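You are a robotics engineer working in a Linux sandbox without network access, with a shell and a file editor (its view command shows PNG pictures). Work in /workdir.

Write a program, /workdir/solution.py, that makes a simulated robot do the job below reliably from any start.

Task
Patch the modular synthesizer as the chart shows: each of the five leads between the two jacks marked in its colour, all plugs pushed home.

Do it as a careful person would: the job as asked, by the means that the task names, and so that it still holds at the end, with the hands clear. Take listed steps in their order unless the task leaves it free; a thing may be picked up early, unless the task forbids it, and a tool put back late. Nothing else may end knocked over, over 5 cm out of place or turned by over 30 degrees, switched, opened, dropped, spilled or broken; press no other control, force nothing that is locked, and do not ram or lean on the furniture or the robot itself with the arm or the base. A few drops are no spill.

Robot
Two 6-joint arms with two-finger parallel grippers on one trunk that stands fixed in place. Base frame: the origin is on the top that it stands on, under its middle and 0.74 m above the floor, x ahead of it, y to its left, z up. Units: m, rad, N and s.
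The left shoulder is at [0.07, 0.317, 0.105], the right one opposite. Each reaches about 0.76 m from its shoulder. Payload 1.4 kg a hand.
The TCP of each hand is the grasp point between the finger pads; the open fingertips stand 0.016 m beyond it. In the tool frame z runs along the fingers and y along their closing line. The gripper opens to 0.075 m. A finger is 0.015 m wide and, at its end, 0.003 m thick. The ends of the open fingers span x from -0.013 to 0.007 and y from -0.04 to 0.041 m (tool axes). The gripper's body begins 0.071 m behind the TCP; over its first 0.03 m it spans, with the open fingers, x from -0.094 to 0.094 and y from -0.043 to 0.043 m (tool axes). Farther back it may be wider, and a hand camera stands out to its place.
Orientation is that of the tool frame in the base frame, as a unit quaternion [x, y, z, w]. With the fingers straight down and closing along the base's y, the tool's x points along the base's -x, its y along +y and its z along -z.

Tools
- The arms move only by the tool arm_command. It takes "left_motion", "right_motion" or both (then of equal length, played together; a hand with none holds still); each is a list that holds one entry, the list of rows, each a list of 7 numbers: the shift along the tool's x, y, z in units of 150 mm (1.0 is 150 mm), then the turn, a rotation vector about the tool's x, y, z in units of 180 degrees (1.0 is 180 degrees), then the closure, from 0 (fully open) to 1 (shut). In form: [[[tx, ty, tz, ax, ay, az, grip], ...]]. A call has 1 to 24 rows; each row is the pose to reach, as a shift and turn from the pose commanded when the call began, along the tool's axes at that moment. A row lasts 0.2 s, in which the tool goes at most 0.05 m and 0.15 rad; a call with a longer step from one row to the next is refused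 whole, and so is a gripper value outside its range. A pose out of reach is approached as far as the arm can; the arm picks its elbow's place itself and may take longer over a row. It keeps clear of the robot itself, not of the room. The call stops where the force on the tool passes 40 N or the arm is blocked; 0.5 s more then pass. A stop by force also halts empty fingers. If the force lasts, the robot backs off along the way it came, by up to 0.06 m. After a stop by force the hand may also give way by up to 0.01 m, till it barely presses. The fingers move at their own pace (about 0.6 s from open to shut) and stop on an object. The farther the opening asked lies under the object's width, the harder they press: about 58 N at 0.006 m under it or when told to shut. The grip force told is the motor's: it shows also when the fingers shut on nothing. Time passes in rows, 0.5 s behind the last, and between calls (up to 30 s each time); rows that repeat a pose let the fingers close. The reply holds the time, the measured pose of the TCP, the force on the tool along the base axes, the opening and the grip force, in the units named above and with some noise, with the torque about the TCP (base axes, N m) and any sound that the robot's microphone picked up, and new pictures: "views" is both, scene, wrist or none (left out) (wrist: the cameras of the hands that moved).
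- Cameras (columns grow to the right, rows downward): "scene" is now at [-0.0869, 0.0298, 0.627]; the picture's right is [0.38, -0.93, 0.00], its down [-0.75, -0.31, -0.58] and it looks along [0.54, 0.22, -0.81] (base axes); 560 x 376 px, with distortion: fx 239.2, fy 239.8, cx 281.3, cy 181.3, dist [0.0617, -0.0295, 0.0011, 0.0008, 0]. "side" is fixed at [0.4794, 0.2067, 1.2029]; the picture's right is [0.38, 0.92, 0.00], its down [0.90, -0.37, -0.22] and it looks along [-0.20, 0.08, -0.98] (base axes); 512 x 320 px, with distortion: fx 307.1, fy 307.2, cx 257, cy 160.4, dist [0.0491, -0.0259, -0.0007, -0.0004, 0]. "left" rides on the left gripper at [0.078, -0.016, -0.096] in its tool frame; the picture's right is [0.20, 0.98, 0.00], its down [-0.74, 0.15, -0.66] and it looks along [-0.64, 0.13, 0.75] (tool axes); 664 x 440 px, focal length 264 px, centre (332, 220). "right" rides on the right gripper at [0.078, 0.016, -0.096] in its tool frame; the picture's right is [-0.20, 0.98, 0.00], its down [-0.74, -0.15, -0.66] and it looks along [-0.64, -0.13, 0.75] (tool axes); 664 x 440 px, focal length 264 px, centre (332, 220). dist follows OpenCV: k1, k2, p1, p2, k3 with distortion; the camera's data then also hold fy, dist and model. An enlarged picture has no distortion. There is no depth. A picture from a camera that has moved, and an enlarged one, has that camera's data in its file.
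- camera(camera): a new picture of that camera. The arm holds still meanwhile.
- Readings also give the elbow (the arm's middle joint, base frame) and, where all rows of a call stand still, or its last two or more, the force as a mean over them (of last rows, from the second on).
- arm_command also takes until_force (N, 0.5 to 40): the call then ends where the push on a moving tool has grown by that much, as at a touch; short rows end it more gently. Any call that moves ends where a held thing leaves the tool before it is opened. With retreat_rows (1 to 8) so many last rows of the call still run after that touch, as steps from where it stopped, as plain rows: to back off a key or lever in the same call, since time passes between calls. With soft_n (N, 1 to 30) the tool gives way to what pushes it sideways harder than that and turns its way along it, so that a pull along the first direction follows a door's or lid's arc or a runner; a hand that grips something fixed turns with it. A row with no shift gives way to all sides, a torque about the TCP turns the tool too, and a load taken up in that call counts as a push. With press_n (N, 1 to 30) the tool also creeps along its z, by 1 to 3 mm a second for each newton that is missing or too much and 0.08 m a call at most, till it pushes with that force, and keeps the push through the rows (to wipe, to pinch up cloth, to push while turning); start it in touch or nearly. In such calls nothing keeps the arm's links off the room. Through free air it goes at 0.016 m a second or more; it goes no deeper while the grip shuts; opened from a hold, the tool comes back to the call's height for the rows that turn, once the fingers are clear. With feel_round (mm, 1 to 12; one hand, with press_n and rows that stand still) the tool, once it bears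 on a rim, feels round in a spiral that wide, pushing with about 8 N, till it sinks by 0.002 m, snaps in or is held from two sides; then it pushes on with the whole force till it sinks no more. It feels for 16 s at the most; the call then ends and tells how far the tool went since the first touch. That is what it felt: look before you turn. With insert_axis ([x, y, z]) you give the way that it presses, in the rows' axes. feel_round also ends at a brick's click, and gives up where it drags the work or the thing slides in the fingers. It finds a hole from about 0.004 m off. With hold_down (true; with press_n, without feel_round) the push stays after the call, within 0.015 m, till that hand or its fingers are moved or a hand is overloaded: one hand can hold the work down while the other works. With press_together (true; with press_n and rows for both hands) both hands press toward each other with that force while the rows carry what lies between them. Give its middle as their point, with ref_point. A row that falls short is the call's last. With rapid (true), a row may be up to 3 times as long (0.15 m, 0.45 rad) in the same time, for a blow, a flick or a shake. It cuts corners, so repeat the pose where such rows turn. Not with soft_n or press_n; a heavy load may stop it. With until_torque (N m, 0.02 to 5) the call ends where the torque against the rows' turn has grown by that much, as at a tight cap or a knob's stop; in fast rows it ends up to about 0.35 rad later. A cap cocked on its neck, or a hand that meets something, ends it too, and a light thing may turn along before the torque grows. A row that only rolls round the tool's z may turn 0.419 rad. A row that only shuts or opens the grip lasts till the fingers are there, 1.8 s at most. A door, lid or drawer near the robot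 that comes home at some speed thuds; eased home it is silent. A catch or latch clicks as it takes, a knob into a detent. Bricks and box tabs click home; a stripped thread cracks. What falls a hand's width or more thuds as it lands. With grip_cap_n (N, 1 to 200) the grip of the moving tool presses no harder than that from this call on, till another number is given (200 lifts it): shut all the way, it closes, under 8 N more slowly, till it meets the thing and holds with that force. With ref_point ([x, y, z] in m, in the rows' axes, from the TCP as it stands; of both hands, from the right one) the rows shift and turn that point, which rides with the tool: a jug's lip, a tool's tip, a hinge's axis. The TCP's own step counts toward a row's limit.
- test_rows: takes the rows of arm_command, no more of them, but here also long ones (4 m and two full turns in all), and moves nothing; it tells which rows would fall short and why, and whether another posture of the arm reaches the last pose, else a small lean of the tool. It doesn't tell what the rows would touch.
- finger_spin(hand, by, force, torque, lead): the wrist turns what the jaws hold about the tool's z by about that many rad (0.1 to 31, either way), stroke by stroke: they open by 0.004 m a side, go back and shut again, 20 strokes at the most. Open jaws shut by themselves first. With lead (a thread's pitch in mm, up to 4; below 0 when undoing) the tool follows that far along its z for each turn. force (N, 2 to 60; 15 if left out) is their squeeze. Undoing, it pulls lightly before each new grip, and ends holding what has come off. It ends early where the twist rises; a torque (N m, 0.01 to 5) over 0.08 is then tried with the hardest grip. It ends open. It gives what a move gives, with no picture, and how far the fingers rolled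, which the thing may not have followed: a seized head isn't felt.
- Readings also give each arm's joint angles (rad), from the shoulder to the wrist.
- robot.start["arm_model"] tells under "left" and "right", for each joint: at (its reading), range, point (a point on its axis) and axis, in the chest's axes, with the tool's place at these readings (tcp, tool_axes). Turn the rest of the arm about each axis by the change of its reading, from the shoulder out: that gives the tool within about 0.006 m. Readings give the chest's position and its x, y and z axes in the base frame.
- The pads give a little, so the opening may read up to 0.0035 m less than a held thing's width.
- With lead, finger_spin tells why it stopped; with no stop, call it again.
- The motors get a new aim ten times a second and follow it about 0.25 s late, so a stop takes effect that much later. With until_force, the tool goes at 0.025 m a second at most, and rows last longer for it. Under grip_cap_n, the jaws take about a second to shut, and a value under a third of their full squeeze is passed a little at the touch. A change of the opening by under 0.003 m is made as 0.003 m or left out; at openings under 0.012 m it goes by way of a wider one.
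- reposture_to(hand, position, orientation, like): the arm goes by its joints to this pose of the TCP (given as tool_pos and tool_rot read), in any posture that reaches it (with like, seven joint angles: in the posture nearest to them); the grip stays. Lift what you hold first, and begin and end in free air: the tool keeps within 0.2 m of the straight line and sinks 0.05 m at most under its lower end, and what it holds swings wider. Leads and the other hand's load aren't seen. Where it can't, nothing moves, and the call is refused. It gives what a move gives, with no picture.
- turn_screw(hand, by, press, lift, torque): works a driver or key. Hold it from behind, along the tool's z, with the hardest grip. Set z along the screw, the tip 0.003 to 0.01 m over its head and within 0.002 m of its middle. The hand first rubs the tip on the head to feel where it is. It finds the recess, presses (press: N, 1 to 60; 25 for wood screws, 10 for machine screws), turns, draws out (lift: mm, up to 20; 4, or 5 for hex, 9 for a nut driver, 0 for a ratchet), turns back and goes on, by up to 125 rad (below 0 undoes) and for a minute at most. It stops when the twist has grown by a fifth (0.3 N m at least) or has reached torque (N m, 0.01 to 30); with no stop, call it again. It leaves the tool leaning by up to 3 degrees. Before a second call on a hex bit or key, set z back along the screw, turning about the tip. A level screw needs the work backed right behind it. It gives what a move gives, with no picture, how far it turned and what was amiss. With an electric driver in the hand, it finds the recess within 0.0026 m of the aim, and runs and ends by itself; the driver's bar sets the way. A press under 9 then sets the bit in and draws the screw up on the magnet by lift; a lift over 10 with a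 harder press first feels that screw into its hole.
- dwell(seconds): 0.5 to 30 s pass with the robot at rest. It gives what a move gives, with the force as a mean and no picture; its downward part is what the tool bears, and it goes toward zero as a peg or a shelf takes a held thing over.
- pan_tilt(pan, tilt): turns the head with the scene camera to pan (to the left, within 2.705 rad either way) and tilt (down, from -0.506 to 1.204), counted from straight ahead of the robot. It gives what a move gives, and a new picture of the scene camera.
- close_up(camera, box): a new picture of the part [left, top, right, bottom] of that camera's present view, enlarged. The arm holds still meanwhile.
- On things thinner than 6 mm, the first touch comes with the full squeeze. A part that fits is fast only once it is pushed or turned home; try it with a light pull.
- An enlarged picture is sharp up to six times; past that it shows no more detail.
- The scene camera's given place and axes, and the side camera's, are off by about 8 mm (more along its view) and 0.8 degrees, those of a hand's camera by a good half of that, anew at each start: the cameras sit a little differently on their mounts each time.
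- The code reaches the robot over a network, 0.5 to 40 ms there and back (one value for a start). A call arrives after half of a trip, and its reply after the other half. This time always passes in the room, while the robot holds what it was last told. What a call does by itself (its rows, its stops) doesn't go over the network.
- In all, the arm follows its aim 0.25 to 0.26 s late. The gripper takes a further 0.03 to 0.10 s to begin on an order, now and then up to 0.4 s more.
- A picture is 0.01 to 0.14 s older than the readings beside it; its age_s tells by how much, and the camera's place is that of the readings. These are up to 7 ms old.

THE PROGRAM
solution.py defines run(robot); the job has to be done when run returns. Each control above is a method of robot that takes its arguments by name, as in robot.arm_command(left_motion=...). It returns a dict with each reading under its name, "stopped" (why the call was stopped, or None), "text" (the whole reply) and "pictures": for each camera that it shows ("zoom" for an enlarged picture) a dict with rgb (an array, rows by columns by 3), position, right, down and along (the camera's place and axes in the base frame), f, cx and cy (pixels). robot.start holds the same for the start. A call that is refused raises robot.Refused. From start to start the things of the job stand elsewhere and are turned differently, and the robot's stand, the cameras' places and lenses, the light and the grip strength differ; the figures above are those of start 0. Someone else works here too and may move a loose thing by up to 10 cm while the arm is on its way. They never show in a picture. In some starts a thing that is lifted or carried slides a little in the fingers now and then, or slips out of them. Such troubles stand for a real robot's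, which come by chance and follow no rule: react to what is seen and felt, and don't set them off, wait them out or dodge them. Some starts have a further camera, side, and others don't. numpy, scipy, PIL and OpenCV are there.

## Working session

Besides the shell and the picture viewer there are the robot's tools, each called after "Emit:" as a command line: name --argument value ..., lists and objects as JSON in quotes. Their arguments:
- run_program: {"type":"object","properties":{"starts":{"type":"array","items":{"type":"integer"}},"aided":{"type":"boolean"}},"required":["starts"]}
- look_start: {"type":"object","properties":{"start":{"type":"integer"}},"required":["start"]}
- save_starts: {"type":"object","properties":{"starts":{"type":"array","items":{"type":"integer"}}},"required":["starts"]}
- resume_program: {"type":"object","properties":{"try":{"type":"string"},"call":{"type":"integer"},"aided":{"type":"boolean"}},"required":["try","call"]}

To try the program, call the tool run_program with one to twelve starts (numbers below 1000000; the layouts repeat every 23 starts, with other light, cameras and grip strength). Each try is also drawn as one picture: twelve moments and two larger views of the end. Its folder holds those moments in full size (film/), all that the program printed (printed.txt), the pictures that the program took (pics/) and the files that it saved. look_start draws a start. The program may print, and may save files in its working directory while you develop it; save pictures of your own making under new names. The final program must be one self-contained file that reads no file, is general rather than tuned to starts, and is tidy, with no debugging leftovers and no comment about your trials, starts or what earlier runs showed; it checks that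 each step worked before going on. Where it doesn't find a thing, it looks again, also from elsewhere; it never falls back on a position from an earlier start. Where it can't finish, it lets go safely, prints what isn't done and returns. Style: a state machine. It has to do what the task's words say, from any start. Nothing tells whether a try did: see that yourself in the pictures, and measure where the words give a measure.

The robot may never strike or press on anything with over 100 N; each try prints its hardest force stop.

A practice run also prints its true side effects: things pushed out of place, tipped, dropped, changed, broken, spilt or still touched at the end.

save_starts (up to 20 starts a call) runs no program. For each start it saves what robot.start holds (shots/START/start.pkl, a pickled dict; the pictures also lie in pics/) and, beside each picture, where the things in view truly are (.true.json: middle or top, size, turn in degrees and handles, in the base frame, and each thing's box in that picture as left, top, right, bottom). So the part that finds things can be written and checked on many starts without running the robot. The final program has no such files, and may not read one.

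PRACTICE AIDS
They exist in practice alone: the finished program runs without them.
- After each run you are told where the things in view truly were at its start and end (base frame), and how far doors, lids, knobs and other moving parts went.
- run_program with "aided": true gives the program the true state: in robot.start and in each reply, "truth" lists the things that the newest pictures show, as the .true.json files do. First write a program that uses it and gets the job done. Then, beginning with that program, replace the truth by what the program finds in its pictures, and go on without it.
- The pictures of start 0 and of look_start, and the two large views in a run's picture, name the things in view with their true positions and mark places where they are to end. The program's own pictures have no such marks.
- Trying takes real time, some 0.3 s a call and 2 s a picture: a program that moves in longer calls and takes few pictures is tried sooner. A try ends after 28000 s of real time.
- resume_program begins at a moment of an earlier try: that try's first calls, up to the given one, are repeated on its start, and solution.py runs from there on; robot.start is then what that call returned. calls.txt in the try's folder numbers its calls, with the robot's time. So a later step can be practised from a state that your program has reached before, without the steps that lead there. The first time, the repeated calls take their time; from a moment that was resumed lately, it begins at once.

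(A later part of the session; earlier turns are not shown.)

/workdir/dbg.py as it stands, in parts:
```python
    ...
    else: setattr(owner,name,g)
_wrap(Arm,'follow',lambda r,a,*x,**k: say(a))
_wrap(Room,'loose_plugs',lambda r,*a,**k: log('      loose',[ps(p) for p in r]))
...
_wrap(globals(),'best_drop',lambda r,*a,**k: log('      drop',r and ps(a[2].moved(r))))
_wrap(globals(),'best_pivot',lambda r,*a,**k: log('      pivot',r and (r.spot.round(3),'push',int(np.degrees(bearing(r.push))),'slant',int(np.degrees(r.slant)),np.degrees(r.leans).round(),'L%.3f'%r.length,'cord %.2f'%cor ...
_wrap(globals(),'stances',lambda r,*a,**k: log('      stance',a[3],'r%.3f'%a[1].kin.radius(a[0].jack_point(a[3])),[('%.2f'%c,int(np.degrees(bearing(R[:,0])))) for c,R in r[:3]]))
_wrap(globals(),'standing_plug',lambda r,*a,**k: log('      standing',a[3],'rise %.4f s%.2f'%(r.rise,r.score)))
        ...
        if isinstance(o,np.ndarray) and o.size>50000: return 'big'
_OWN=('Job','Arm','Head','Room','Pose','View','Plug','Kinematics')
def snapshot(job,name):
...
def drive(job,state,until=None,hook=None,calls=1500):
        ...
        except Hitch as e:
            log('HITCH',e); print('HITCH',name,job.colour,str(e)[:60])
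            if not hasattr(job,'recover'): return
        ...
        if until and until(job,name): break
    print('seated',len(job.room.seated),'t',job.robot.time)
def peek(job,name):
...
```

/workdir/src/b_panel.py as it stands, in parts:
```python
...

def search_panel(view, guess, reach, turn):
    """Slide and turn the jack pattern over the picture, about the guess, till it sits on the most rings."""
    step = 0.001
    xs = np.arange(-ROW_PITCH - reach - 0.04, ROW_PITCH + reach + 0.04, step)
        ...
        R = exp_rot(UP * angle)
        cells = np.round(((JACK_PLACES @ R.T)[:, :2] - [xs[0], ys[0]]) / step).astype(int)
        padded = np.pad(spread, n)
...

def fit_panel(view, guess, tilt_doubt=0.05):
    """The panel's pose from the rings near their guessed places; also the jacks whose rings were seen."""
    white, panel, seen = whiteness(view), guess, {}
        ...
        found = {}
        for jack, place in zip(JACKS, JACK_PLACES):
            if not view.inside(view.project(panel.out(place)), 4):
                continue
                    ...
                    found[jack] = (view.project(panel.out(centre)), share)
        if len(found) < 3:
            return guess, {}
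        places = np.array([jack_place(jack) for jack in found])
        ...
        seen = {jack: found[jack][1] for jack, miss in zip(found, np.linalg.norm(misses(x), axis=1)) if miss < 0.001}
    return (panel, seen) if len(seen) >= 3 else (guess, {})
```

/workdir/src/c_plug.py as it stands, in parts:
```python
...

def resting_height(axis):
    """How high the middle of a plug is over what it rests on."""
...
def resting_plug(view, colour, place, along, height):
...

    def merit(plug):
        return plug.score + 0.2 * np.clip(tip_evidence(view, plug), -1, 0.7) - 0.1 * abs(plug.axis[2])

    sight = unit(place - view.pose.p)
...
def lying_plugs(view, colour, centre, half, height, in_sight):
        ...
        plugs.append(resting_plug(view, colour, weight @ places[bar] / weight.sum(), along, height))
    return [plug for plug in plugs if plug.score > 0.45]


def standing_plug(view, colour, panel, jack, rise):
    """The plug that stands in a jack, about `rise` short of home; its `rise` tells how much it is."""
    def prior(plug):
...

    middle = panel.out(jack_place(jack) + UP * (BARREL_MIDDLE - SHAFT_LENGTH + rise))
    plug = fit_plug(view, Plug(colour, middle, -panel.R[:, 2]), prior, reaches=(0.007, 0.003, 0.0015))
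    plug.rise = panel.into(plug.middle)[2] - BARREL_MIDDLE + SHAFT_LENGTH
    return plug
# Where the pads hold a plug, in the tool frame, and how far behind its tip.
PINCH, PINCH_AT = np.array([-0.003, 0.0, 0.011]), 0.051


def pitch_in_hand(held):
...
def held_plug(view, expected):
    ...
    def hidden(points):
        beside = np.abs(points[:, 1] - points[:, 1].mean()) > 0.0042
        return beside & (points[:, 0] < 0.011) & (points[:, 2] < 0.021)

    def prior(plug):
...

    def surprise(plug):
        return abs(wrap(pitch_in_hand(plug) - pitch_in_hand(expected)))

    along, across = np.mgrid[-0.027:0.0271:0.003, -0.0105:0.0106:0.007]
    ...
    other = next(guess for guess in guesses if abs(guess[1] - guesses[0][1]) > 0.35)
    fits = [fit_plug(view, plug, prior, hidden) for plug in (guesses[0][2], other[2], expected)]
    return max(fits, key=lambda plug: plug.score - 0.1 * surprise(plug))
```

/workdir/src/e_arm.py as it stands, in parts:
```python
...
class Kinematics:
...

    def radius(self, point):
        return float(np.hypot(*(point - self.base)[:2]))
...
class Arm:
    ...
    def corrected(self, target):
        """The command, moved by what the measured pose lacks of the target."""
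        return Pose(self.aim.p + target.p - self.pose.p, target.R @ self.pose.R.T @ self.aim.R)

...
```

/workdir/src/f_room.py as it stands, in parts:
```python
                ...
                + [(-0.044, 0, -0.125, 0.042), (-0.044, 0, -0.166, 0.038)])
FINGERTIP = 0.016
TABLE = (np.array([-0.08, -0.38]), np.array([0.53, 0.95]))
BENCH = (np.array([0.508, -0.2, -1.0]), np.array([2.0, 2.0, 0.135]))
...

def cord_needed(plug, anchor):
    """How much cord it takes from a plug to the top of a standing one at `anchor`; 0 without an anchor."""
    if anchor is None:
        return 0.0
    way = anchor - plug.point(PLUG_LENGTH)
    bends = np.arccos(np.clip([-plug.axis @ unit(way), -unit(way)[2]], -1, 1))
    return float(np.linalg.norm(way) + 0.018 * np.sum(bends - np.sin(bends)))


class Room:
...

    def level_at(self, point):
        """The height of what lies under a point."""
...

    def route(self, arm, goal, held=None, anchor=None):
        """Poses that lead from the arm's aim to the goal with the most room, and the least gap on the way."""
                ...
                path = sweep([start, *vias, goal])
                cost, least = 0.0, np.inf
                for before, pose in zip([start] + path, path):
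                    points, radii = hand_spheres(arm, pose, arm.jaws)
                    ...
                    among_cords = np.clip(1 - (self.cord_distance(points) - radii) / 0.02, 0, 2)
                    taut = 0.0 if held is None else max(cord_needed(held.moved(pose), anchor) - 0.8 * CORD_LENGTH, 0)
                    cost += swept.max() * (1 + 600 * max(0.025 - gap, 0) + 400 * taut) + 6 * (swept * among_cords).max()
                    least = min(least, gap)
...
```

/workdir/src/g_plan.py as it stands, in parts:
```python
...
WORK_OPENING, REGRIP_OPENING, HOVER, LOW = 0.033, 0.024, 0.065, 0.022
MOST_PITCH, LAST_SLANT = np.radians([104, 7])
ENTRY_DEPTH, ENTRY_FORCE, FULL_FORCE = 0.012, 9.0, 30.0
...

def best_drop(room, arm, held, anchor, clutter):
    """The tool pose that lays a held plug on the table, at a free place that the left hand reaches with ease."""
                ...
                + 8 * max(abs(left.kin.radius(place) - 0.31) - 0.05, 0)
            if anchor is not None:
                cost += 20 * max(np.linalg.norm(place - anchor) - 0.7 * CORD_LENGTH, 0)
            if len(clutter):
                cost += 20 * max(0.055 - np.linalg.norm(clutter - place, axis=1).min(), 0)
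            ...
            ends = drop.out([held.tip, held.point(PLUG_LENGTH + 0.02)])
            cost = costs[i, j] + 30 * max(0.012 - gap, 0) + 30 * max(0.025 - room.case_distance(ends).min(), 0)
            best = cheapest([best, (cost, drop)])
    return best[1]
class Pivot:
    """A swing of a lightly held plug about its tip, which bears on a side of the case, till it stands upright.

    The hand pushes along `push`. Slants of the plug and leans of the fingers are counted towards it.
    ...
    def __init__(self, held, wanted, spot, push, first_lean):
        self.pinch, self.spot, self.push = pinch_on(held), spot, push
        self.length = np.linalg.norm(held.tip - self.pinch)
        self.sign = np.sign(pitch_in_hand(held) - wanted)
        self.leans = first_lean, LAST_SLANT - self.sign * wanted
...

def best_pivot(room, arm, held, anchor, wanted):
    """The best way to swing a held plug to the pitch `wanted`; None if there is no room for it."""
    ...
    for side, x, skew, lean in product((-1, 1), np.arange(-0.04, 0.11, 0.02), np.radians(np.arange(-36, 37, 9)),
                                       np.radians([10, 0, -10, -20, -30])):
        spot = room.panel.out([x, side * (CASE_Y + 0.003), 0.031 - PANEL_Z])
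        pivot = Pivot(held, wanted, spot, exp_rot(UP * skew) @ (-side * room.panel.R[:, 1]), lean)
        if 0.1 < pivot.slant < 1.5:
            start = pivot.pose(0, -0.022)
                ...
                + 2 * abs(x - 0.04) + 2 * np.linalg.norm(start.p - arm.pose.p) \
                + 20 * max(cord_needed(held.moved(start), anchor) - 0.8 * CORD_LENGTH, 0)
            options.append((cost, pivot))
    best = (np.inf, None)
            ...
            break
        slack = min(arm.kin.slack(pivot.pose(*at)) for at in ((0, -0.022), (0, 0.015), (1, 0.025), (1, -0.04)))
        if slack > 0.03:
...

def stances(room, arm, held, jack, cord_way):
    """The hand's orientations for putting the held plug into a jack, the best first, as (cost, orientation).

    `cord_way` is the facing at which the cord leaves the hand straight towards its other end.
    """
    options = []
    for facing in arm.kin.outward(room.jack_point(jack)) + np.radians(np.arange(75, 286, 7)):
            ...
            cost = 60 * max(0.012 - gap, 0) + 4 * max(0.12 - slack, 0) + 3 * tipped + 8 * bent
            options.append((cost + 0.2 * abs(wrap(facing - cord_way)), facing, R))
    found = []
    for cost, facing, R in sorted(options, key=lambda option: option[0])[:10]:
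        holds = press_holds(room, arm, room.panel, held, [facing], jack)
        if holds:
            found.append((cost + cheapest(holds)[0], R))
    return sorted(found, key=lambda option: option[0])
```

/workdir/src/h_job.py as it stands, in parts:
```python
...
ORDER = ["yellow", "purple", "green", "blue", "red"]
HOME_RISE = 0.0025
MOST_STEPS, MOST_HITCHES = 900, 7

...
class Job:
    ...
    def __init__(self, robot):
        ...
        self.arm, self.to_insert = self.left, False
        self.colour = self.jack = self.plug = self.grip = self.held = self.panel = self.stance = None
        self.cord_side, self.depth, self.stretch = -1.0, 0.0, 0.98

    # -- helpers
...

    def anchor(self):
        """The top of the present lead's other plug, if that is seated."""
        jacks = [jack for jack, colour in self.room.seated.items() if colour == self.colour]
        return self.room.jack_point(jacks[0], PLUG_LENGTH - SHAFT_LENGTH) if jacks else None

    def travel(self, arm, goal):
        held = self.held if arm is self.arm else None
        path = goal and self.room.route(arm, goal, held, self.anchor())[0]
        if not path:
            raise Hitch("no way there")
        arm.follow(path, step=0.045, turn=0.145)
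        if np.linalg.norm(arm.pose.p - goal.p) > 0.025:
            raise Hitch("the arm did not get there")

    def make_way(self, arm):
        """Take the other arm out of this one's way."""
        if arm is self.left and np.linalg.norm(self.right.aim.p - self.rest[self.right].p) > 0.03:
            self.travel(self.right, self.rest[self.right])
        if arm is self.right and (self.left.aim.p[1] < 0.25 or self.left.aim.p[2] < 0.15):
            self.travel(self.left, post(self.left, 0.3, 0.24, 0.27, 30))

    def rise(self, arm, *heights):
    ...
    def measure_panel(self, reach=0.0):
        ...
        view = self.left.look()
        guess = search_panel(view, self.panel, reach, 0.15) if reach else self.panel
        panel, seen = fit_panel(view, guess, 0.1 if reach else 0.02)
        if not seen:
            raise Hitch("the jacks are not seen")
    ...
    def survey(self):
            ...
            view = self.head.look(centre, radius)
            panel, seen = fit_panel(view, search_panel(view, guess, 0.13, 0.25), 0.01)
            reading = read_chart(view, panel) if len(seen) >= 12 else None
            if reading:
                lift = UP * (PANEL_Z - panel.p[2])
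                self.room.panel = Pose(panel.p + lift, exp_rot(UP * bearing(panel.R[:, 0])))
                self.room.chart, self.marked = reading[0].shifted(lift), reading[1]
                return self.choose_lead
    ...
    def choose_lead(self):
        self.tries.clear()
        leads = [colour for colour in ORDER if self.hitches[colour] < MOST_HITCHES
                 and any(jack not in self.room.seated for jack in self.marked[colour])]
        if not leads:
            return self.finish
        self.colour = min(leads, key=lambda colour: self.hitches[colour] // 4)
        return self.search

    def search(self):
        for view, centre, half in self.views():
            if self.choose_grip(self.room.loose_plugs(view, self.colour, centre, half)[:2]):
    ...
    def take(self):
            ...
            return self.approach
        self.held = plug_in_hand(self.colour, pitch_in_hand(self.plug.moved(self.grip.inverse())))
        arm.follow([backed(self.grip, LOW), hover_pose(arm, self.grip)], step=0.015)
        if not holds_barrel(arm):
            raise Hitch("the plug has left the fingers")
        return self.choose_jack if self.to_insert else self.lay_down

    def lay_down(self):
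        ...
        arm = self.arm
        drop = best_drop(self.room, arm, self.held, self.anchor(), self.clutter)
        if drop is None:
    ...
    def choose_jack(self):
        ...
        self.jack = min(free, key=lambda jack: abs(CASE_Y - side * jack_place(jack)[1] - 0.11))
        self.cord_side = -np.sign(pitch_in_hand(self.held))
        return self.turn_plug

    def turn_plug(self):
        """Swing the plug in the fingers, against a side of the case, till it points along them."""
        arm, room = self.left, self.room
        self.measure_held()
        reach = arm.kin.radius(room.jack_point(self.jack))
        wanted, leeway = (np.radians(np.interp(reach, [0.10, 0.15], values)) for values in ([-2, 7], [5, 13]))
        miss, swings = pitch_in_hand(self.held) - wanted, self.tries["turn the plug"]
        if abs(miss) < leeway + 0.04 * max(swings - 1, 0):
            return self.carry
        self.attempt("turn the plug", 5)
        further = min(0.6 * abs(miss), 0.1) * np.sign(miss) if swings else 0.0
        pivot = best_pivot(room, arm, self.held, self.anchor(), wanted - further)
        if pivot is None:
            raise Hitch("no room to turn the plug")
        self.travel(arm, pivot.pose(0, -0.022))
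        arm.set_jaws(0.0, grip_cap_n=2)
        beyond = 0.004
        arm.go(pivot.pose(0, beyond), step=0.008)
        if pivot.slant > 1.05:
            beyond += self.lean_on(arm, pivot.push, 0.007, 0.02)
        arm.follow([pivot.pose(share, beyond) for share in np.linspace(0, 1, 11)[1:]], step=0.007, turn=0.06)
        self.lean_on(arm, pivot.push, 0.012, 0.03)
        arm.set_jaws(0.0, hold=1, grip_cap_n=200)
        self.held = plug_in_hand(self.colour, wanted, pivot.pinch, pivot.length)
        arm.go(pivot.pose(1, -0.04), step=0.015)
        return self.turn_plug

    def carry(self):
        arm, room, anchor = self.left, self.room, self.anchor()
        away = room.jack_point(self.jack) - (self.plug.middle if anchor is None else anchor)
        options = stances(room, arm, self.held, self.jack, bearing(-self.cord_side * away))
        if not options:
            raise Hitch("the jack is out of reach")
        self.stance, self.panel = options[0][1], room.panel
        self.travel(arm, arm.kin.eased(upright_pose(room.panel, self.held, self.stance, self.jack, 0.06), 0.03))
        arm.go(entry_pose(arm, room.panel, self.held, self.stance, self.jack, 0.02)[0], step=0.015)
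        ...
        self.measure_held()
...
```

View /workdir/v/a.png

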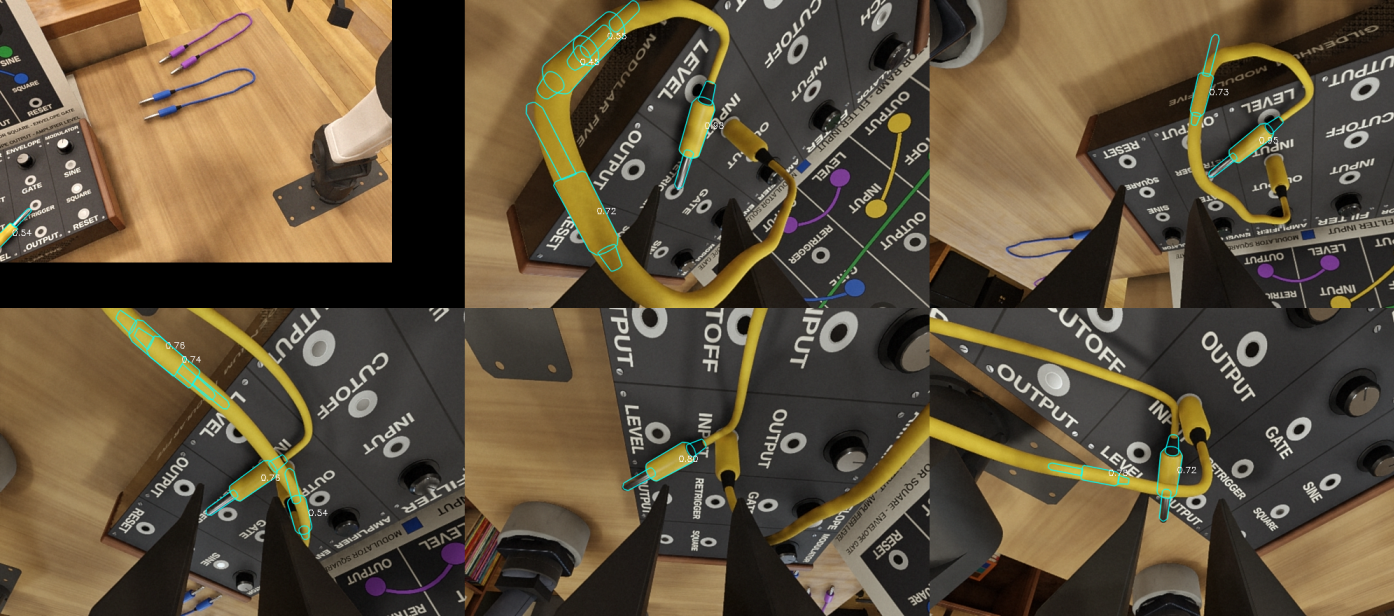

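```bash
cd /workdir && python3 - <<'E'
import re
p='src/c_plug.py'; s=open(p).read()
s=s.replace('''def resting_height(axis):''','''def colour_beyond(view, plug):
    """How much the colour goes on past the barrel's two ends (0 to 2), as it does along a cord near the camera."""
    frame = plug.frame(view.pose.p)
    _, spots, normals, _ = silhouette(view, frame, BARREL, 100)
    outside = view.sample(colour_maps(view)[plug.colour],
                          (spots + normals * 0.003 * view.f / frame_depth(view, frame))[None])[0]
    forwards = normals @ unit(view.project(plug.tip) - view.project(plug.middle))
    return outside[forwards > 0.7].mean() + outside[forwards < -0.7].mean()


def resting_height(axis):''')
s=s.replace('''    return [plug for plug in plugs if plug.score > 0.45]''','''        plugs[-1].score -= 0.25 * colour_beyond(view, plugs[-1])
    return [plug for plug in plugs if plug.score > 0.45]''')
s=s.replace('''        beside = np.abs(points[:, 1] - points[:, 1].mean()) > 0.0042
        return beside & (points[:, 0] < 0.011) & (points[:, 2] < 0.021)
''','''        eye = view.pose.p
        at_fingertips = points[:, 0] + np.maximum(points[:, 2] - FINGERTIP, 0) * (eye[0] - points[:, 0]) / (points[:, 2] - eye[2])
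        return ((points[:, 1] - points[:, 1].mean()) * np.sign(eye[1]) > 0.0042) & (at_fingertips < 0.011)
''')
s=s.replace('''    fits = [fit_plug(view, plug, prior, hidden) for plug in (guesses[0][2], other[2], expected)]
    return max(fits, key=lambda plug: plug.score - 0.1 * surprise(plug))''','''    best = max((fit_plug(view, plug, prior, hidden) for plug in (guesses[0][2], other[2], expected)), key=merit)
    for change, slide in product((-0.13, 0.13), (-0.004, 0.004)):
        if best.score < 0.85:
            axis = exp_rot([0, change, 0]) @ best.axis
            best = max(best, fit_plug(view, Plug(best.colour, best.middle + slide * axis, axis), prior, hidden), key=merit)
    return best''')
s=s.replace('''    def surprise(plug):
        return abs(wrap(pitch_in_hand(plug) - pitch_in_hand(expected)))
''','''    def merit(plug):
        return plug.score - 0.1 * abs(wrap(pitch_in_hand(plug) - pitch_in_hand(expected)))
''')
s=s.replace('''PINCH, PINCH_AT = np.array([-0.003, 0.0, 0.011]), 0.051
''','''PINCH, PINCH_AT = np.array([-0.003, 0.0, 0.011]), 0.051
FINGERTIP = 0.016
''')
open(p,'w').write(s)
p='src/f_room.py'; s=open(p).read()
s=s.replace("FINGERTIP = 0.016\n","")
open(p,'w').write(s)
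E
python3 t9.py; time python3 t8.py
```

```text
184 ['yellow [0.1832 0.1943 0.0738] tilt92 dir-61 pitch84.3 s0.52']
187 ['yellow [0.179  0.1955 0.0749] tilt84 dir-59 pitch100.0 s0.98']
191 ['yellow [0.1772 0.1898 0.0742] tilt85 dir-59 pitch99.3 s0.95']
194 ['yellow [0.1981 0.187  0.0735] tilt91 dir-98 pitch-79.0 s0.52']
197 ['yellow [0.1794 0.1884 0.0753] tilt88 dir-142 pitch-91.3 s0.80']
201 ['yellow [0.1781 0.1817 0.0788] tilt87 dir-141 pitch-93.8 s0.72']
038_zoom yellow [-0.007   0.0008  0.0185] tilt176 dir5 pitch3.7 s0.86 
   same pic yellow [-0.0054  0.0004  0.0148] tilt178 dir-3 pitch1.3 s0.76 
   true mid [-0.0061  0.001   0.0194] pitch 2.1 tip [-0.0043  0.0009  0.0669] model tip [-0.004   0.0011  0.0659] dist ratio 1.001 11
100_zoom yellow [0.0037 0.0009 0.0197] tilt173 dir6 pitch6.7 s0.95 
   same pic yellow [0.0018 0.0014 0.022 ] tilt171 dir-1 pitch8.4 s0.97 
   true mid [0.0046 0.0005 0.0206] pitch 6.8 tip [0.0102 0.0014 0.0677] model tip [0.0092 0.0015 0.0669] dist ratio 1.001 7
065_zoom yellow [-0.0057  0.0025  0.0131] tilt159 dir2 pitch20.6 s0.89 
   same pic yellow [-0.0029  0.0019  0.009 ] tilt163 dir0 pitch16.2 s0.83 
   true mid [-0.002   0.0022  0.0121] pitch 18.7 tip [0.0132 0.0022 0.0571] model tip [0.0111 0.0032 0.0576] dist ratio 0.978 9
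146_zoom yellow [0.0066 0.0026 0.0176] tilt170 dir2 pitch9.6 s0.91 
   same pic yellow [0.0062 0.0028 0.0179] tilt169 dir0 pitch10.2 s0.93 
   true mid [0.008  0.0025 0.0176] pitch 9.4 tip [0.0157 0.0027 0.0645] model tip [0.0146 0.0029 0.0645] dist ratio 0.995 7
real	0m3.327s
user	0m3.447s
sys	0m0.072s
```

View /workdir/v/a.png

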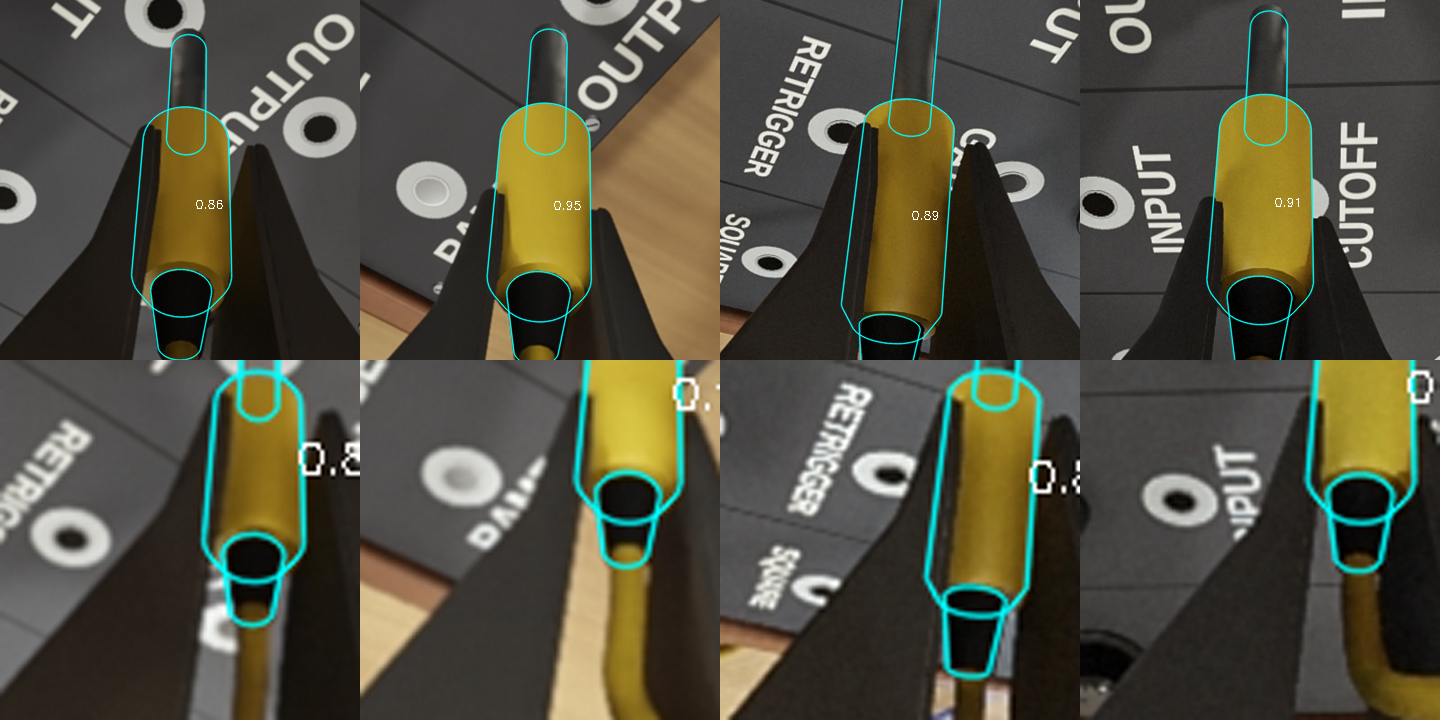

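```bash
cd /workdir && python3 - <<'E'
def sub(p,pairs):
    s=open(p).read()
    for a,b in pairs:
        assert s.count(a)==1,(p,a,s.count(a))
        s=s.replace(a,b)
    open(p,'w').write(s)

sub('src/b_panel.py',[
('''def search_panel(view, guess, reach, turn):
    """Slide and turn the jack pattern over the picture, about the guess, till it sits on the most rings."""
    step = 0.001''','''def search_panel(view, guess, jacks, reach, turn):
    """Slide and turn the pattern of these jacks over the picture, about the guess, till it sits on the most rings."""
    step, places = 0.001, np.array([jack_place(jack) for jack in jacks])'''),
("((JACK_PLACES @ R.T)[:, :2]","((places @ R.T)[:, :2]"),
('''def fit_panel(view, guess, tilt_doubt=0.05):
    """The panel's pose from the rings near their guessed places; also the jacks whose rings were seen."""''',
'''def fit_panel(view, guess, jacks, tilt_doubt):
    """The panel's pose from these jacks' rings near their guessed places; also the jacks whose rings were seen."""'''),
('''        for jack, place in zip(JACKS, JACK_PLACES):
            if not view''','''        for jack in jacks:
            place = jack_place(jack)
            if not view'''),
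('''        if len(found) < 3:
            return guess, {}''','''        if not found:
            return guess, {}'''),
("    return (panel, seen) if len(seen) >= 3 else (guess, {})","    return (panel, seen) if seen else (guess, {})"),
])

sub('src/e_arm.py',[
('''    def radius(self, point):''','''    def facing(self, pose):
        """The bearing of the hand's camera side, counted without a jump over the wrist's whole range."""
        outward = self.outward(pose.out(self.wrist))
        return outward + (bearing(pose.R[:, 0]) - outward) % (2 * np.pi)

    def radius(self, point):'''),
('''        return Pose(self.aim.p + target.p - self.pose.p, target.R @ self.pose.R.T @ self.aim.R)''',
'''        lag = self.aim.p - self.pose.p
        return Pose(target.p + unit(lag) * min(np.linalg.norm(lag), 0.012), target.R @ self.pose.R.T @ self.aim.R)'''),
])

sub('src/f_room.py',[
('''def cord_needed(plug, anchor):
    """How much cord it takes from a plug to the top of a standing one at `anchor`; 0 without an anchor."""
    if anchor is None:
        return 0.0
    way = anchor - plug.point(PLUG_LENGTH)
    bends = np.arccos(np.clip([-plug.axis @ unit(way), -unit(way)[2]], -1, 1))
    return float(np.linalg.norm(way) + 0.018 * np.sum(bends - np.sin(bends)))
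''','''class Cord:
    """The cord from a hand at `pose` to the lead's other end, which is `fixed` if that plug is seated.

    `winding` is the angle by which it is wound round the fingers.
    """

    def __init__(self, kin, pose, end, fixed, winding):
        self.kin, self.pose, self.end, self.fixed, self.winding = kin, pose, end, fixed, winding

    def moved(self, pose):
        turn = self.kin.facing(pose) - self.kin.facing(self.pose)
        orbit = wrap(bearing(self.end - pose.p) - bearing(self.end - self.pose.p))
        return Cord(self.kin, pose, self.end, self.fixed, self.winding + turn - orbit)

    def strain(self, held):
        """By how much the cord is drawn out beyond a safe length."""
        plug = held.moved(self.pose)
        way = self.end - plug.point(PLUG_LENGTH)
        bends = np.arccos(np.clip([-plug.axis @ unit(way), -unit(way)[2]], -1, 1))
        wound = max(abs(self.winding) - 1.0 - 2.1 * abs(held.axis[0]), 0)
        needed = np.linalg.norm(way) + 0.018 * np.sum(bends - np.sin(bends)) + 0.03 * wound
        return self.fixed * max(needed - 0.8 * CORD_LENGTH, 0)
'''),
('''    def level_at(self, point):''','''    def free_jacks(self):
        return [jack for jack in JACKS if jack not in self.seated]

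    def level_at(self, point):'''),
("    def route(self, arm, goal, held=None, anchor=None):","    def route(self, arm, goal, held=None, cord=None):"),
("                cost, least = 0.0, np.inf\n","                cost, least, trailing = 0.0, np.inf, cord\n"),
('''                    taut = 0.0 if held is None else max(cord_needed(held.moved(pose), anchor) - 0.8 * CORD_LENGTH, 0)
''','''                    trailing = trailing and trailing.moved(pose)
                    taut = trailing.strain(held) if trailing else 0.0
'''),
])

sub('src/g_plan.py',[
("MOST_PITCH, LAST_SLANT = np.radians([104, 7])","MOST_PITCH, LAST_SLANT = np.radians([104, 14])"),
("def best_drop(room, arm, held, anchor, clutter):","def best_drop(room, arm, held, cord, clutter):"),
('''            if anchor is not None:
                cost += 20 * max(np.linalg.norm(place - anchor) - 0.7 * CORD_LENGTH, 0)
''','''            cost += 20 * cord.fixed * max(np.linalg.norm(place - cord.end) - 0.7 * CORD_LENGTH, 0)
'''),
('''            cost = costs[i, j] + 30 * max(0.012 - gap, 0) + 30 * max(0.025 - room.case_distance(ends).min(), 0)
''','''            cost = costs[i, j] + 30 * max(0.012 - gap, 0) + 30 * max(0.025 - room.case_distance(ends).min(), 0) \\
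                + 20 * cord.moved(drop).strain(held)
'''),
('''    """A swing of a lightly held plug about its tip, which bears on a side of the case, till it stands upright.
''','''    """A swing of a lightly held plug about its tip, which bears on a side of the case, till it is nearly upright.
'''),
('''        self.pinch, self.spot, self.push = pinch_on(held), spot, push
        self.length = np.linalg.norm(held.tip - self.pinch)
''','''        self.pinch, self.push = pinch_on(held), push
        self.length = np.linalg.norm(held.tip - self.pinch)
        self.spot = spot + UP * np.clip(0.082 - self.length, 0.031, 0.042)
'''),
("def best_pivot(room, arm, held, anchor, wanted):","def best_pivot(room, arm, held, cord, wanted):"),
("np.radians([10, 0, -10, -20, -30])):","np.radians([20, 10, 0, -10, -20, -30])):"),
("side * (CASE_Y + 0.003), 0.031 - PANEL_Z])","side * (CASE_Y + 0.003), -PANEL_Z])"),
("        if 0.1 < pivot.slant < 1.5:","        if LAST_SLANT < pivot.slant < 1.5:"),
('''                + 20 * max(cord_needed(held.moved(start), anchor) - 0.8 * CORD_LENGTH, 0)
''','''                + 25 * cord.moved(start).strain(held) + 0.15 * max(abs(cord.moved(start).winding) - np.pi, 0)
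'''),
("((0, -0.022), (0, 0.015), (1, 0.025), (1, -0.04))","((0, -0.022), (0, 0.015), (1, 0.02), (1, -0.03))"),
('''def stances(room, arm, held, jack, cord_way):
    """The hand's orientations for putting the held plug into a jack, the best first, as (cost, orientation).

    `cord_way` is the facing at which the cord leaves the hand straight towards its other end.
    """
    options = []''','''def best_stance(room, arm, held, cord, jack):
    """The cost and orientation of the hand's best stance for putting the held plug into a jack."""
    options = []'''),
('''            options.append((cost + 0.2 * abs(wrap(facing - cord_way)), facing, R))
    found = []
''','''            trailing = cord.moved(above)
            options.append((cost + 0.15 * abs(trailing.winding) + 25 * trailing.strain(held), facing, R))
    best = (np.inf, None)
'''),
('''        if holds:
            found.append((cost + cheapest(holds)[0], R))
    return sorted(found, key=lambda option: option[0])''','''        if holds:
            best = cheapest([best, (cost + cheapest(holds)[0], R)])
    return best'''),
])

sub('src/h_job.py',[
('''HOME_RISE = 0.0025
''','''HOME_RISE, SNAG_LAG = 0.0025, 0.013
'''),
('''        self.colour = self.jack = self.plug = self.grip = self.held = self.panel = self.stance = None
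        self.cord_side, self.depth, self.stretch = -1.0, 0.0, 0.98
''','''        self.colour = self.jack = self.plug = self.grip = self.held = self.cord = None
        self.panel = self.head_panel = self.stance = None
        self.depth, self.stretch = 0.0, 1.0
        self.home, self.inspected = set(), True
'''),
('''    def anchor(self):
        """The top of the present lead's other plug, if that is seated."""
        jacks = [jack for jack, colour in self.room.seated.items() if colour == self.colour]
        return self.room.jack_point(jacks[0], PLUG_LENGTH - SHAFT_LENGTH) if jacks else None

    def travel(self, arm, goal):
        held = self.held if arm is self.arm else None
        path = goal and self.room.route(arm, goal, held, self.anchor())[0]
        if not path:
            raise Hitch("no way there")
        arm.follow(path, step=0.045, turn=0.145)
        if np.linalg.norm(arm.pose.p - goal.p) > 0.025:
''','''    def travel(self, arm, goal):
        """Go to a pose in short stretches; back off where something holds the hand back."""
        laden = self.held is not None and arm is self.arm
        path = goal and self.room.route(arm, goal, *((self.held, self.cord) if laden else ()))[0]
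        if not path:
            raise Hitch("no way there")
        path, stride = [arm.aim] + path, 3 if laden else 8
        for k in range(1, len(path), stride):
            arm.follow(path[k:k + stride], step=0.045, turn=0.145)
            if np.linalg.norm(arm.pose.p - arm.aim.p) > SNAG_LAG and "out of reach" not in arm.reply["text"]:
                arm.follow(path[max(k - 3, 0):k + stride][::-1], step=0.045, turn=0.145)
                raise Hitch("something holds the hand back")
            if laden:
                self.cord = self.cord.moved(arm.aim)
        if np.linalg.norm(arm.pose.p - goal.p) > 0.025:
'''),
('''        guess = search_panel(view, self.panel, reach, 0.15) if reach else self.panel
        panel, seen = fit_panel(view, guess, 0.1 if reach else 0.02)
''','''        jacks = [jack for jack in self.room.free_jacks() if jack != self.jack or self.depth <= 0]
        guess = search_panel(view, self.panel, jacks, reach, 0.15) if reach else self.panel
        panel, seen = fit_panel(view, guess, jacks, 0.1 if reach else 0.02)
'''),
('''            panel, seen = fit_panel(view, search_panel(view, guess, 0.13, 0.25), 0.01)
''','''            panel, seen = fit_panel(view, search_panel(view, guess, JACKS, 0.13, 0.25), JACKS, 0.01)
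'''),
('''                self.room.panel = Pose(panel.p + lift, exp_rot(UP * bearing(panel.R[:, 0])))
''','''                self.head_panel, self.room.panel = panel, Pose(panel.p + lift, exp_rot(UP * bearing(panel.R[:, 0])))
'''),
('''        self.tries.clear()
        leads = [colour for colour in ORDER if self.hitches[colour] < MOST_HITCHES
                 and any(jack not in self.room.seated for jack in self.marked[colour])]
        if not leads:
            return self.finish
        self.colour = min(leads, key=lambda colour: self.hitches[colour] // 4)
        return self.search
''','''        self.tries.clear()
        leads = [colour for colour in ORDER
                 if self.hitches[colour] < MOST_HITCHES and not self.home.issuperset(self.marked[colour])]
        if not leads:
            return self.finish if self.inspected else self.inspect
        self.colour, self.inspected = min(leads, key=lambda colour: self.hitches[colour] // 4), False
        self.jack = next((jack for jack in self.marked[self.colour] if jack in self.room.seated.keys() - self.home), None)
        self.depth = 0.0
        return self.revisit if self.jack else self.search
'''),
('''        self.held = plug_in_hand(self.colour, pitch_in_hand(self.plug.moved(self.grip.inverse())))
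''','''        self.held = plug_in_hand(self.colour, pitch_in_hand(self.plug.moved(self.grip.inverse())))
        seated = [jack for jack in self.marked[self.colour] if jack in self.room.seated]
        end = self.room.jack_point(seated[0], PLUG_LENGTH - SHAFT_LENGTH) if seated else self.plug.point(0.15)
        self.cord = Cord(arm.kin, arm.aim, end, bool(seated), wrap(bearing(-self.plug.axis) - bearing(end - arm.aim.p)))
'''),
("best_drop(self.room, arm, self.held, self.anchor(), self.clutter)","best_drop(self.room, arm, self.held, self.cord, self.clutter)"),
('''        self.cord_side = -np.sign(pitch_in_hand(self.held))
        return self.turn_plug
''','''        self.measure_held()
        return self.turn_plug
'''),
])
s=open('src/h_job.py').read()
a,b=s.index('    def turn_plug(self):'),s.index('    def regrip(self):')
s=s[:a]+'''    def turn_plug(self):
        """Swing the plug in the fingers, against a side of the case, till it points along them."""
        arm, room = self.left, self.room
        wanted = np.radians(np.interp(arm.kin.radius(room.jack_point(self.jack)), [0.10, 0.15], [-2, 7]))
        if -0.2 < pitch_in_hand(self.held) < 0.42:
            ideal = plug_in_hand(self.colour, wanted, pinch_on(self.held), np.linalg.norm(self.held.tip - pinch_on(self.held)))
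            (least, _), (cost, self.stance) = (best_stance(room, arm, held, self.cord, self.jack) for held in (ideal, self.held))
            if cost < least + 0.3 * max(self.tries["turn the plug"], 1):
                return self.carry
        self.attempt("turn the plug", 4)
        pivot = best_pivot(room, arm, self.held, self.cord, wanted)
        if pivot is None:
            raise Hitch("no room to turn the plug")
        self.travel(arm, pivot.pose(0, -0.022))
        arm.set_jaws(0.0, grip_cap_n=2)
        beyond = 0.002
        arm.go(pivot.pose(0, beyond), step=0.008)
        if pivot.slant > 1.05:
            beyond += self.lean_on(arm, pivot.push, 0.007, 0.02) - 0.003
        arm.follow([pivot.pose(share, beyond) for share in np.linspace(0, 1, 11)[1:]], step=0.007, turn=0.06)
        self.held = plug_in_hand(self.colour, wanted + 0.15 * pivot.sign, pivot.pinch, pivot.length)
        for _ in range(4):
            self.measure_held()
            short = pivot.sign * (pitch_in_hand(self.held) - wanted)
            if short < 0.06 or arm.lag(pivot.push) > 0.018:
                break
            arm.shift(pivot.push * min(short * pivot.length, 0.015), step=0.005)
        arm.set_jaws(0.0, hold=1, grip_cap_n=200)
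        arm.go(pivot.pose(1, -0.03), step=0.015)
        self.measure_held()
        return self.turn_plug

    def carry(self):
        arm, room = self.left, self.room
        self.panel = room.panel
        self.travel(arm, arm.kin.eased(upright_pose(room.panel, self.held, self.stance, self.jack, 0.06), 0.03))
        arm.go(entry_pose(arm, room.panel, self.held, self.stance, self.jack, 0.02)[0], step=0.015)
        return self.take_aim

    def take_aim(self):
        """Over the jack, see where the plug sits in the hand and where the panel lies under it."""
        self.attempt("meet the jack", 6)
        pitch = pitch_in_hand(self.held)
        self.measure_held()
        if abs(pitch_in_hand(self.held) - pitch) > 0.14:
            self.rise(self.left, 0.04)
            return self.turn_plug
        self.measure_panel(0.025)
        return self.align

    def align(self):
        """Bring the tip just over the jack, by the hand's camera."""
        arm = self.left
        for height in (0.012, 0.008) + (0.0055,) * 5:
            arm.go(arm.corrected(entry_pose(arm, self.panel, self.held, self.stance, self.jack, height)[0]))
            touching = arm.lag(-UP) > 0.007
            if height < 0.006 or touching:
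                self.measure_panel()
                miss = np.hypot(*self.tip_over_jack()[:2])
                if miss < 0.0008 or touching:
                    break
        return self.enter if miss < 0.002 else self.back_off

    def enter(self):
        """Feed the tip into the jack, as far as it goes with a light push."""
        arm, down = self.left, -self.panel.R[:, 2]
        arm.go(arm.corrected(entry_pose(arm, self.panel, self.held, self.stance, self.jack, -ENTRY_DEPTH)[0]), step=0.003)
        rest = arm.aim.shifted(-down * arm.lag(down, self.held.middle))
        if self.tip_over_jack()[2] < -0.003:
            self.push(rest, self.push(rest, 0.002, ENTRY_FORCE), 1.0)
        else:
            arm.go(rest, step=0.004)
        self.measure_panel()
        *aside, height = self.tip_over_jack()
        if height < -0.0055 and np.hypot(*aside) < 0.004:
            self.room.seated[self.jack], self.depth = self.colour, -height
            return self.regrip
        if abs(height) < 0.0055:
            eye = self.panel.into(arm.pose.out(arm.mount.p))[2]
            self.stretch = float(np.clip(self.stretch * eye / (eye - height), 0.97, 1.03))
        return self.back_off

    def back_off(self):
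        """Lift the tip off the panel for a new try; if it does not come up, it is in the jack after all."""
        arm, start = self.left, self.left.pose
        arm.go(start.shifted(0.006 * self.panel.R[:, 2]), step=0.004)
        if arm.lag(UP) > 0.0045 and np.hypot(*self.tip_over_jack()[:2]) < 0.003:
            arm.go(start)
            self.room.seated[self.jack], self.depth = self.colour, 0.009
            return self.regrip
        arm.follow([start.shifted(0.02 * self.panel.R[:, 2]),
                    entry_pose(arm, self.panel, self.held, self.stance, self.jack, 0.02)[0]], step=0.008)
        return self.take_aim

    def revisit(self):
        """Come down over a plug that stands in its jack but is not home."""
        arm, room = self.left, self.room
        self.arm, self.panel, self.depth = arm, room.panel, ENTRY_DEPTH
        facings = arm.kin.outward(room.jack_point(self.jack)) + np.radians(np.arange(75, 286, 15))
        holds = press_holds(room, arm, room.panel, plug_in_hand(self.colour, 0.0), facings, self.jack)
        if not holds:
            raise Hitch("the jack is out of reach")
        _, hold, R = cheapest(holds)
        arm.jaws = REGRIP_OPENING
        self.travel(arm, arm.kin.eased(upright_pose(room.panel, hold, R, self.jack, 0.06), 0.03))
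        arm.go(entry_pose(arm, room.panel, hold, R, self.jack, 0.03)[0], step=0.015)
        plug = standing_plug(self.measure_panel(0.025), self.colour, self.panel, self.jack)
        if plug.score > 0.4:
            self.depth = SHAFT_LENGTH - plug.rise
        arm.go(arm.corrected(entry_pose(arm, self.panel, hold, R, self.jack, 0.025 - self.depth)[0]), step=0.008)
        self.held = hold
        return self.regrip

'''+s[b:]
a,b=s.index('    def check(self):'),s.index('    def withdraw(self):')
s=s[:a]+'''    def check(self):
        """Open the fingers and see whether the plug is home."""
        self.left.set_jaws(REGRIP_OPENING + 0.004)
        plug = standing_plug(self.measure_panel(), self.colour, self.panel, self.jack)
        if plug.score > 0.3:
            self.depth = SHAFT_LENGTH - plug.rise
        if self.depth < SHAFT_LENGTH - HOME_RISE:
            return self.regrip
        self.home.add(self.jack)
        return self.withdraw

'''+s[b:]
a,b=s.index('    def recover(self):'),s.index('    def finish(self):')
s=s[:a]+'''    def recover(self):
        """After a hitch: put down what is still held, get the hand up, and look at the state of things."""
        arm = self.arm
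        self.hitches[self.colour] += 1
        if self.held is not None and holds_barrel(arm) and self.jack not in self.room.seated and not self.tries["recover"]:
            self.tries.clear()
            self.tries["recover"] = 1
            arm.set_jaws(0.0, grip_cap_n=200)
            self.rise(arm, 0.03)
            return self.lay_down
        if self.held is not None:
            self.whereabouts[self.colour], self.held = arm.pose.p * [1, 1, 0], None
        arm.set_jaws(WORK_OPENING, grip_cap_n=200)
        self.rise(arm, 0.04, 0.08)
        return self.inspect if self.room.seated else self.choose_lead

    def inspect(self):
        """With the arms out of the way, see whether the synthesizer has moved and how the plugs sit."""
        room = self.room
        for arm in (self.right, self.left):
            self.travel(arm, self.rest[arm])
        view = self.head.look(room.panel.p + 0.02 * UP, 0.17)
        guess = search_panel(view, self.head_panel, room.free_jacks(), 0.06, 0.2)
        panel, seen = fit_panel(view, guess, room.free_jacks(), 0.01)
        self.inspected = True
        if len(seen) < 3:
            return self.choose_lead
        shift, turn = (panel.p - self.head_panel.p) * [1, 1, 0], bearing(self.head_panel.R.T @ panel.R[:, 0])
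        if np.linalg.norm(shift) > 0.007 or abs(turn) > 0.04:
            self.head_panel, room.panel = panel, Pose(room.panel.p + shift, exp_rot(UP * turn) @ room.panel.R)
        for jack, colour in list(room.seated.items()):
            plug = standing_plug(view, colour, panel, jack)
            if plug.score > 0.6 and plug.rise > 2 * HOME_RISE:
                self.home.discard(jack)
        return self.choose_lead

'''+s[b:]
s=s.replace('''        side = np.sign(room.panel.into(self.plug.middle)[1])
        self.whereabouts''','''        side = np.sign(room.panel.into(self.plug.middle)[1])
        self.whereabouts''')
open('src/h_job.py','w').write(s)

sub('src/c_plug.py',[
('''def standing_plug(view, colour, panel, jack, rise):
    """The plug that stands in a jack, about `rise` short of home; its `rise` tells how much it is."""''',
'''def standing_plug(view, colour, panel, jack):
    """The plug that stands in a jack; its `rise` tells by how much it is short of home."""'''),
('''    middle = panel.out(jack_place(jack) + UP * (BARREL_MIDDLE - SHAFT_LENGTH + rise))
    plug = fit_plug(view, Plug(colour, middle, -panel.R[:, 2]), prior, reaches=(0.007, 0.003, 0.0015))
''','''    middles = [panel.out(jack_place(jack) + UP * (BARREL_MIDDLE - depth)) for depth in (SHAFT_LENGTH, 0.021, 0.012)]
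    plug = max((fit_plug(view, Plug(colour, middle, -panel.R[:, 2]), prior, reaches=(0.004, 0.002, 0.0015))
                for middle in middles), key=lambda fit: fit.score)
'''),
])
sub('dbg.py',[
("'cord %.2f'%cord_needed(a[2].moved(r.pose(0,-0.022)),a[3]))))","'strain %.3f w%d'%(a[3].moved(r.pose(0,-0.022)).strain(a[2]),np.degrees(a[3].moved(r.pose(0,-0.022)).winding)))))"),
("_wrap(globals(),'stances',lambda r,*a,**k: log('      stance',a[3],'r%.3f'%a[1].kin.radius(a[0].jack_point(a[3])),[('%.2f'%c,int(np.degrees(bearing(R[:,0])))) for c,R in r[:3]]))",
 "_wrap(globals(),'best_stance',lambda r,*a,**k: log('      stance',a[4],'r%.3f'%a[1].kin.radius(a[0].jack_point(a[4])),'pitch%d'%np.degrees(pitch_in_hand(a[2])),'%.2f'%r[0],r[1] is not None and int(np.degrees(bearing(r[1][:,0])))))"),
("'Plug','Kinematics')","'Plug','Kinematics','Cord')"),
("_wrap(Arm,'follow',lambda r,a,*x,**k: say(a))","_wrap(Arm,'follow',lambda r,a,*x,**k: say(a,'T' if k.get('turn')==0.145 else ''))"),
("    print('seated',len(job.room.seated),'t',job.robot.time)","    print('seated',len(job.room.seated),'home',len(job.home),'t',job.robot.time,'calls',_N[0])"),
("print('HITCH',name,job.colour,str(e)[:60])","print('HITCH',_N[0],name,job.colour,str(e)[:60])"),
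])
E
cat > exp/full.py <<'E'
def run(robot):
    job=Job(Spy(robot)); drive(job,job.survey,hook=peek,until=lambda j,n: sum(j.hitches.values())>=8,calls=1400)
E
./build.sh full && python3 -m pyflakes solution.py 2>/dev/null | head
```

```text
(no output)
```

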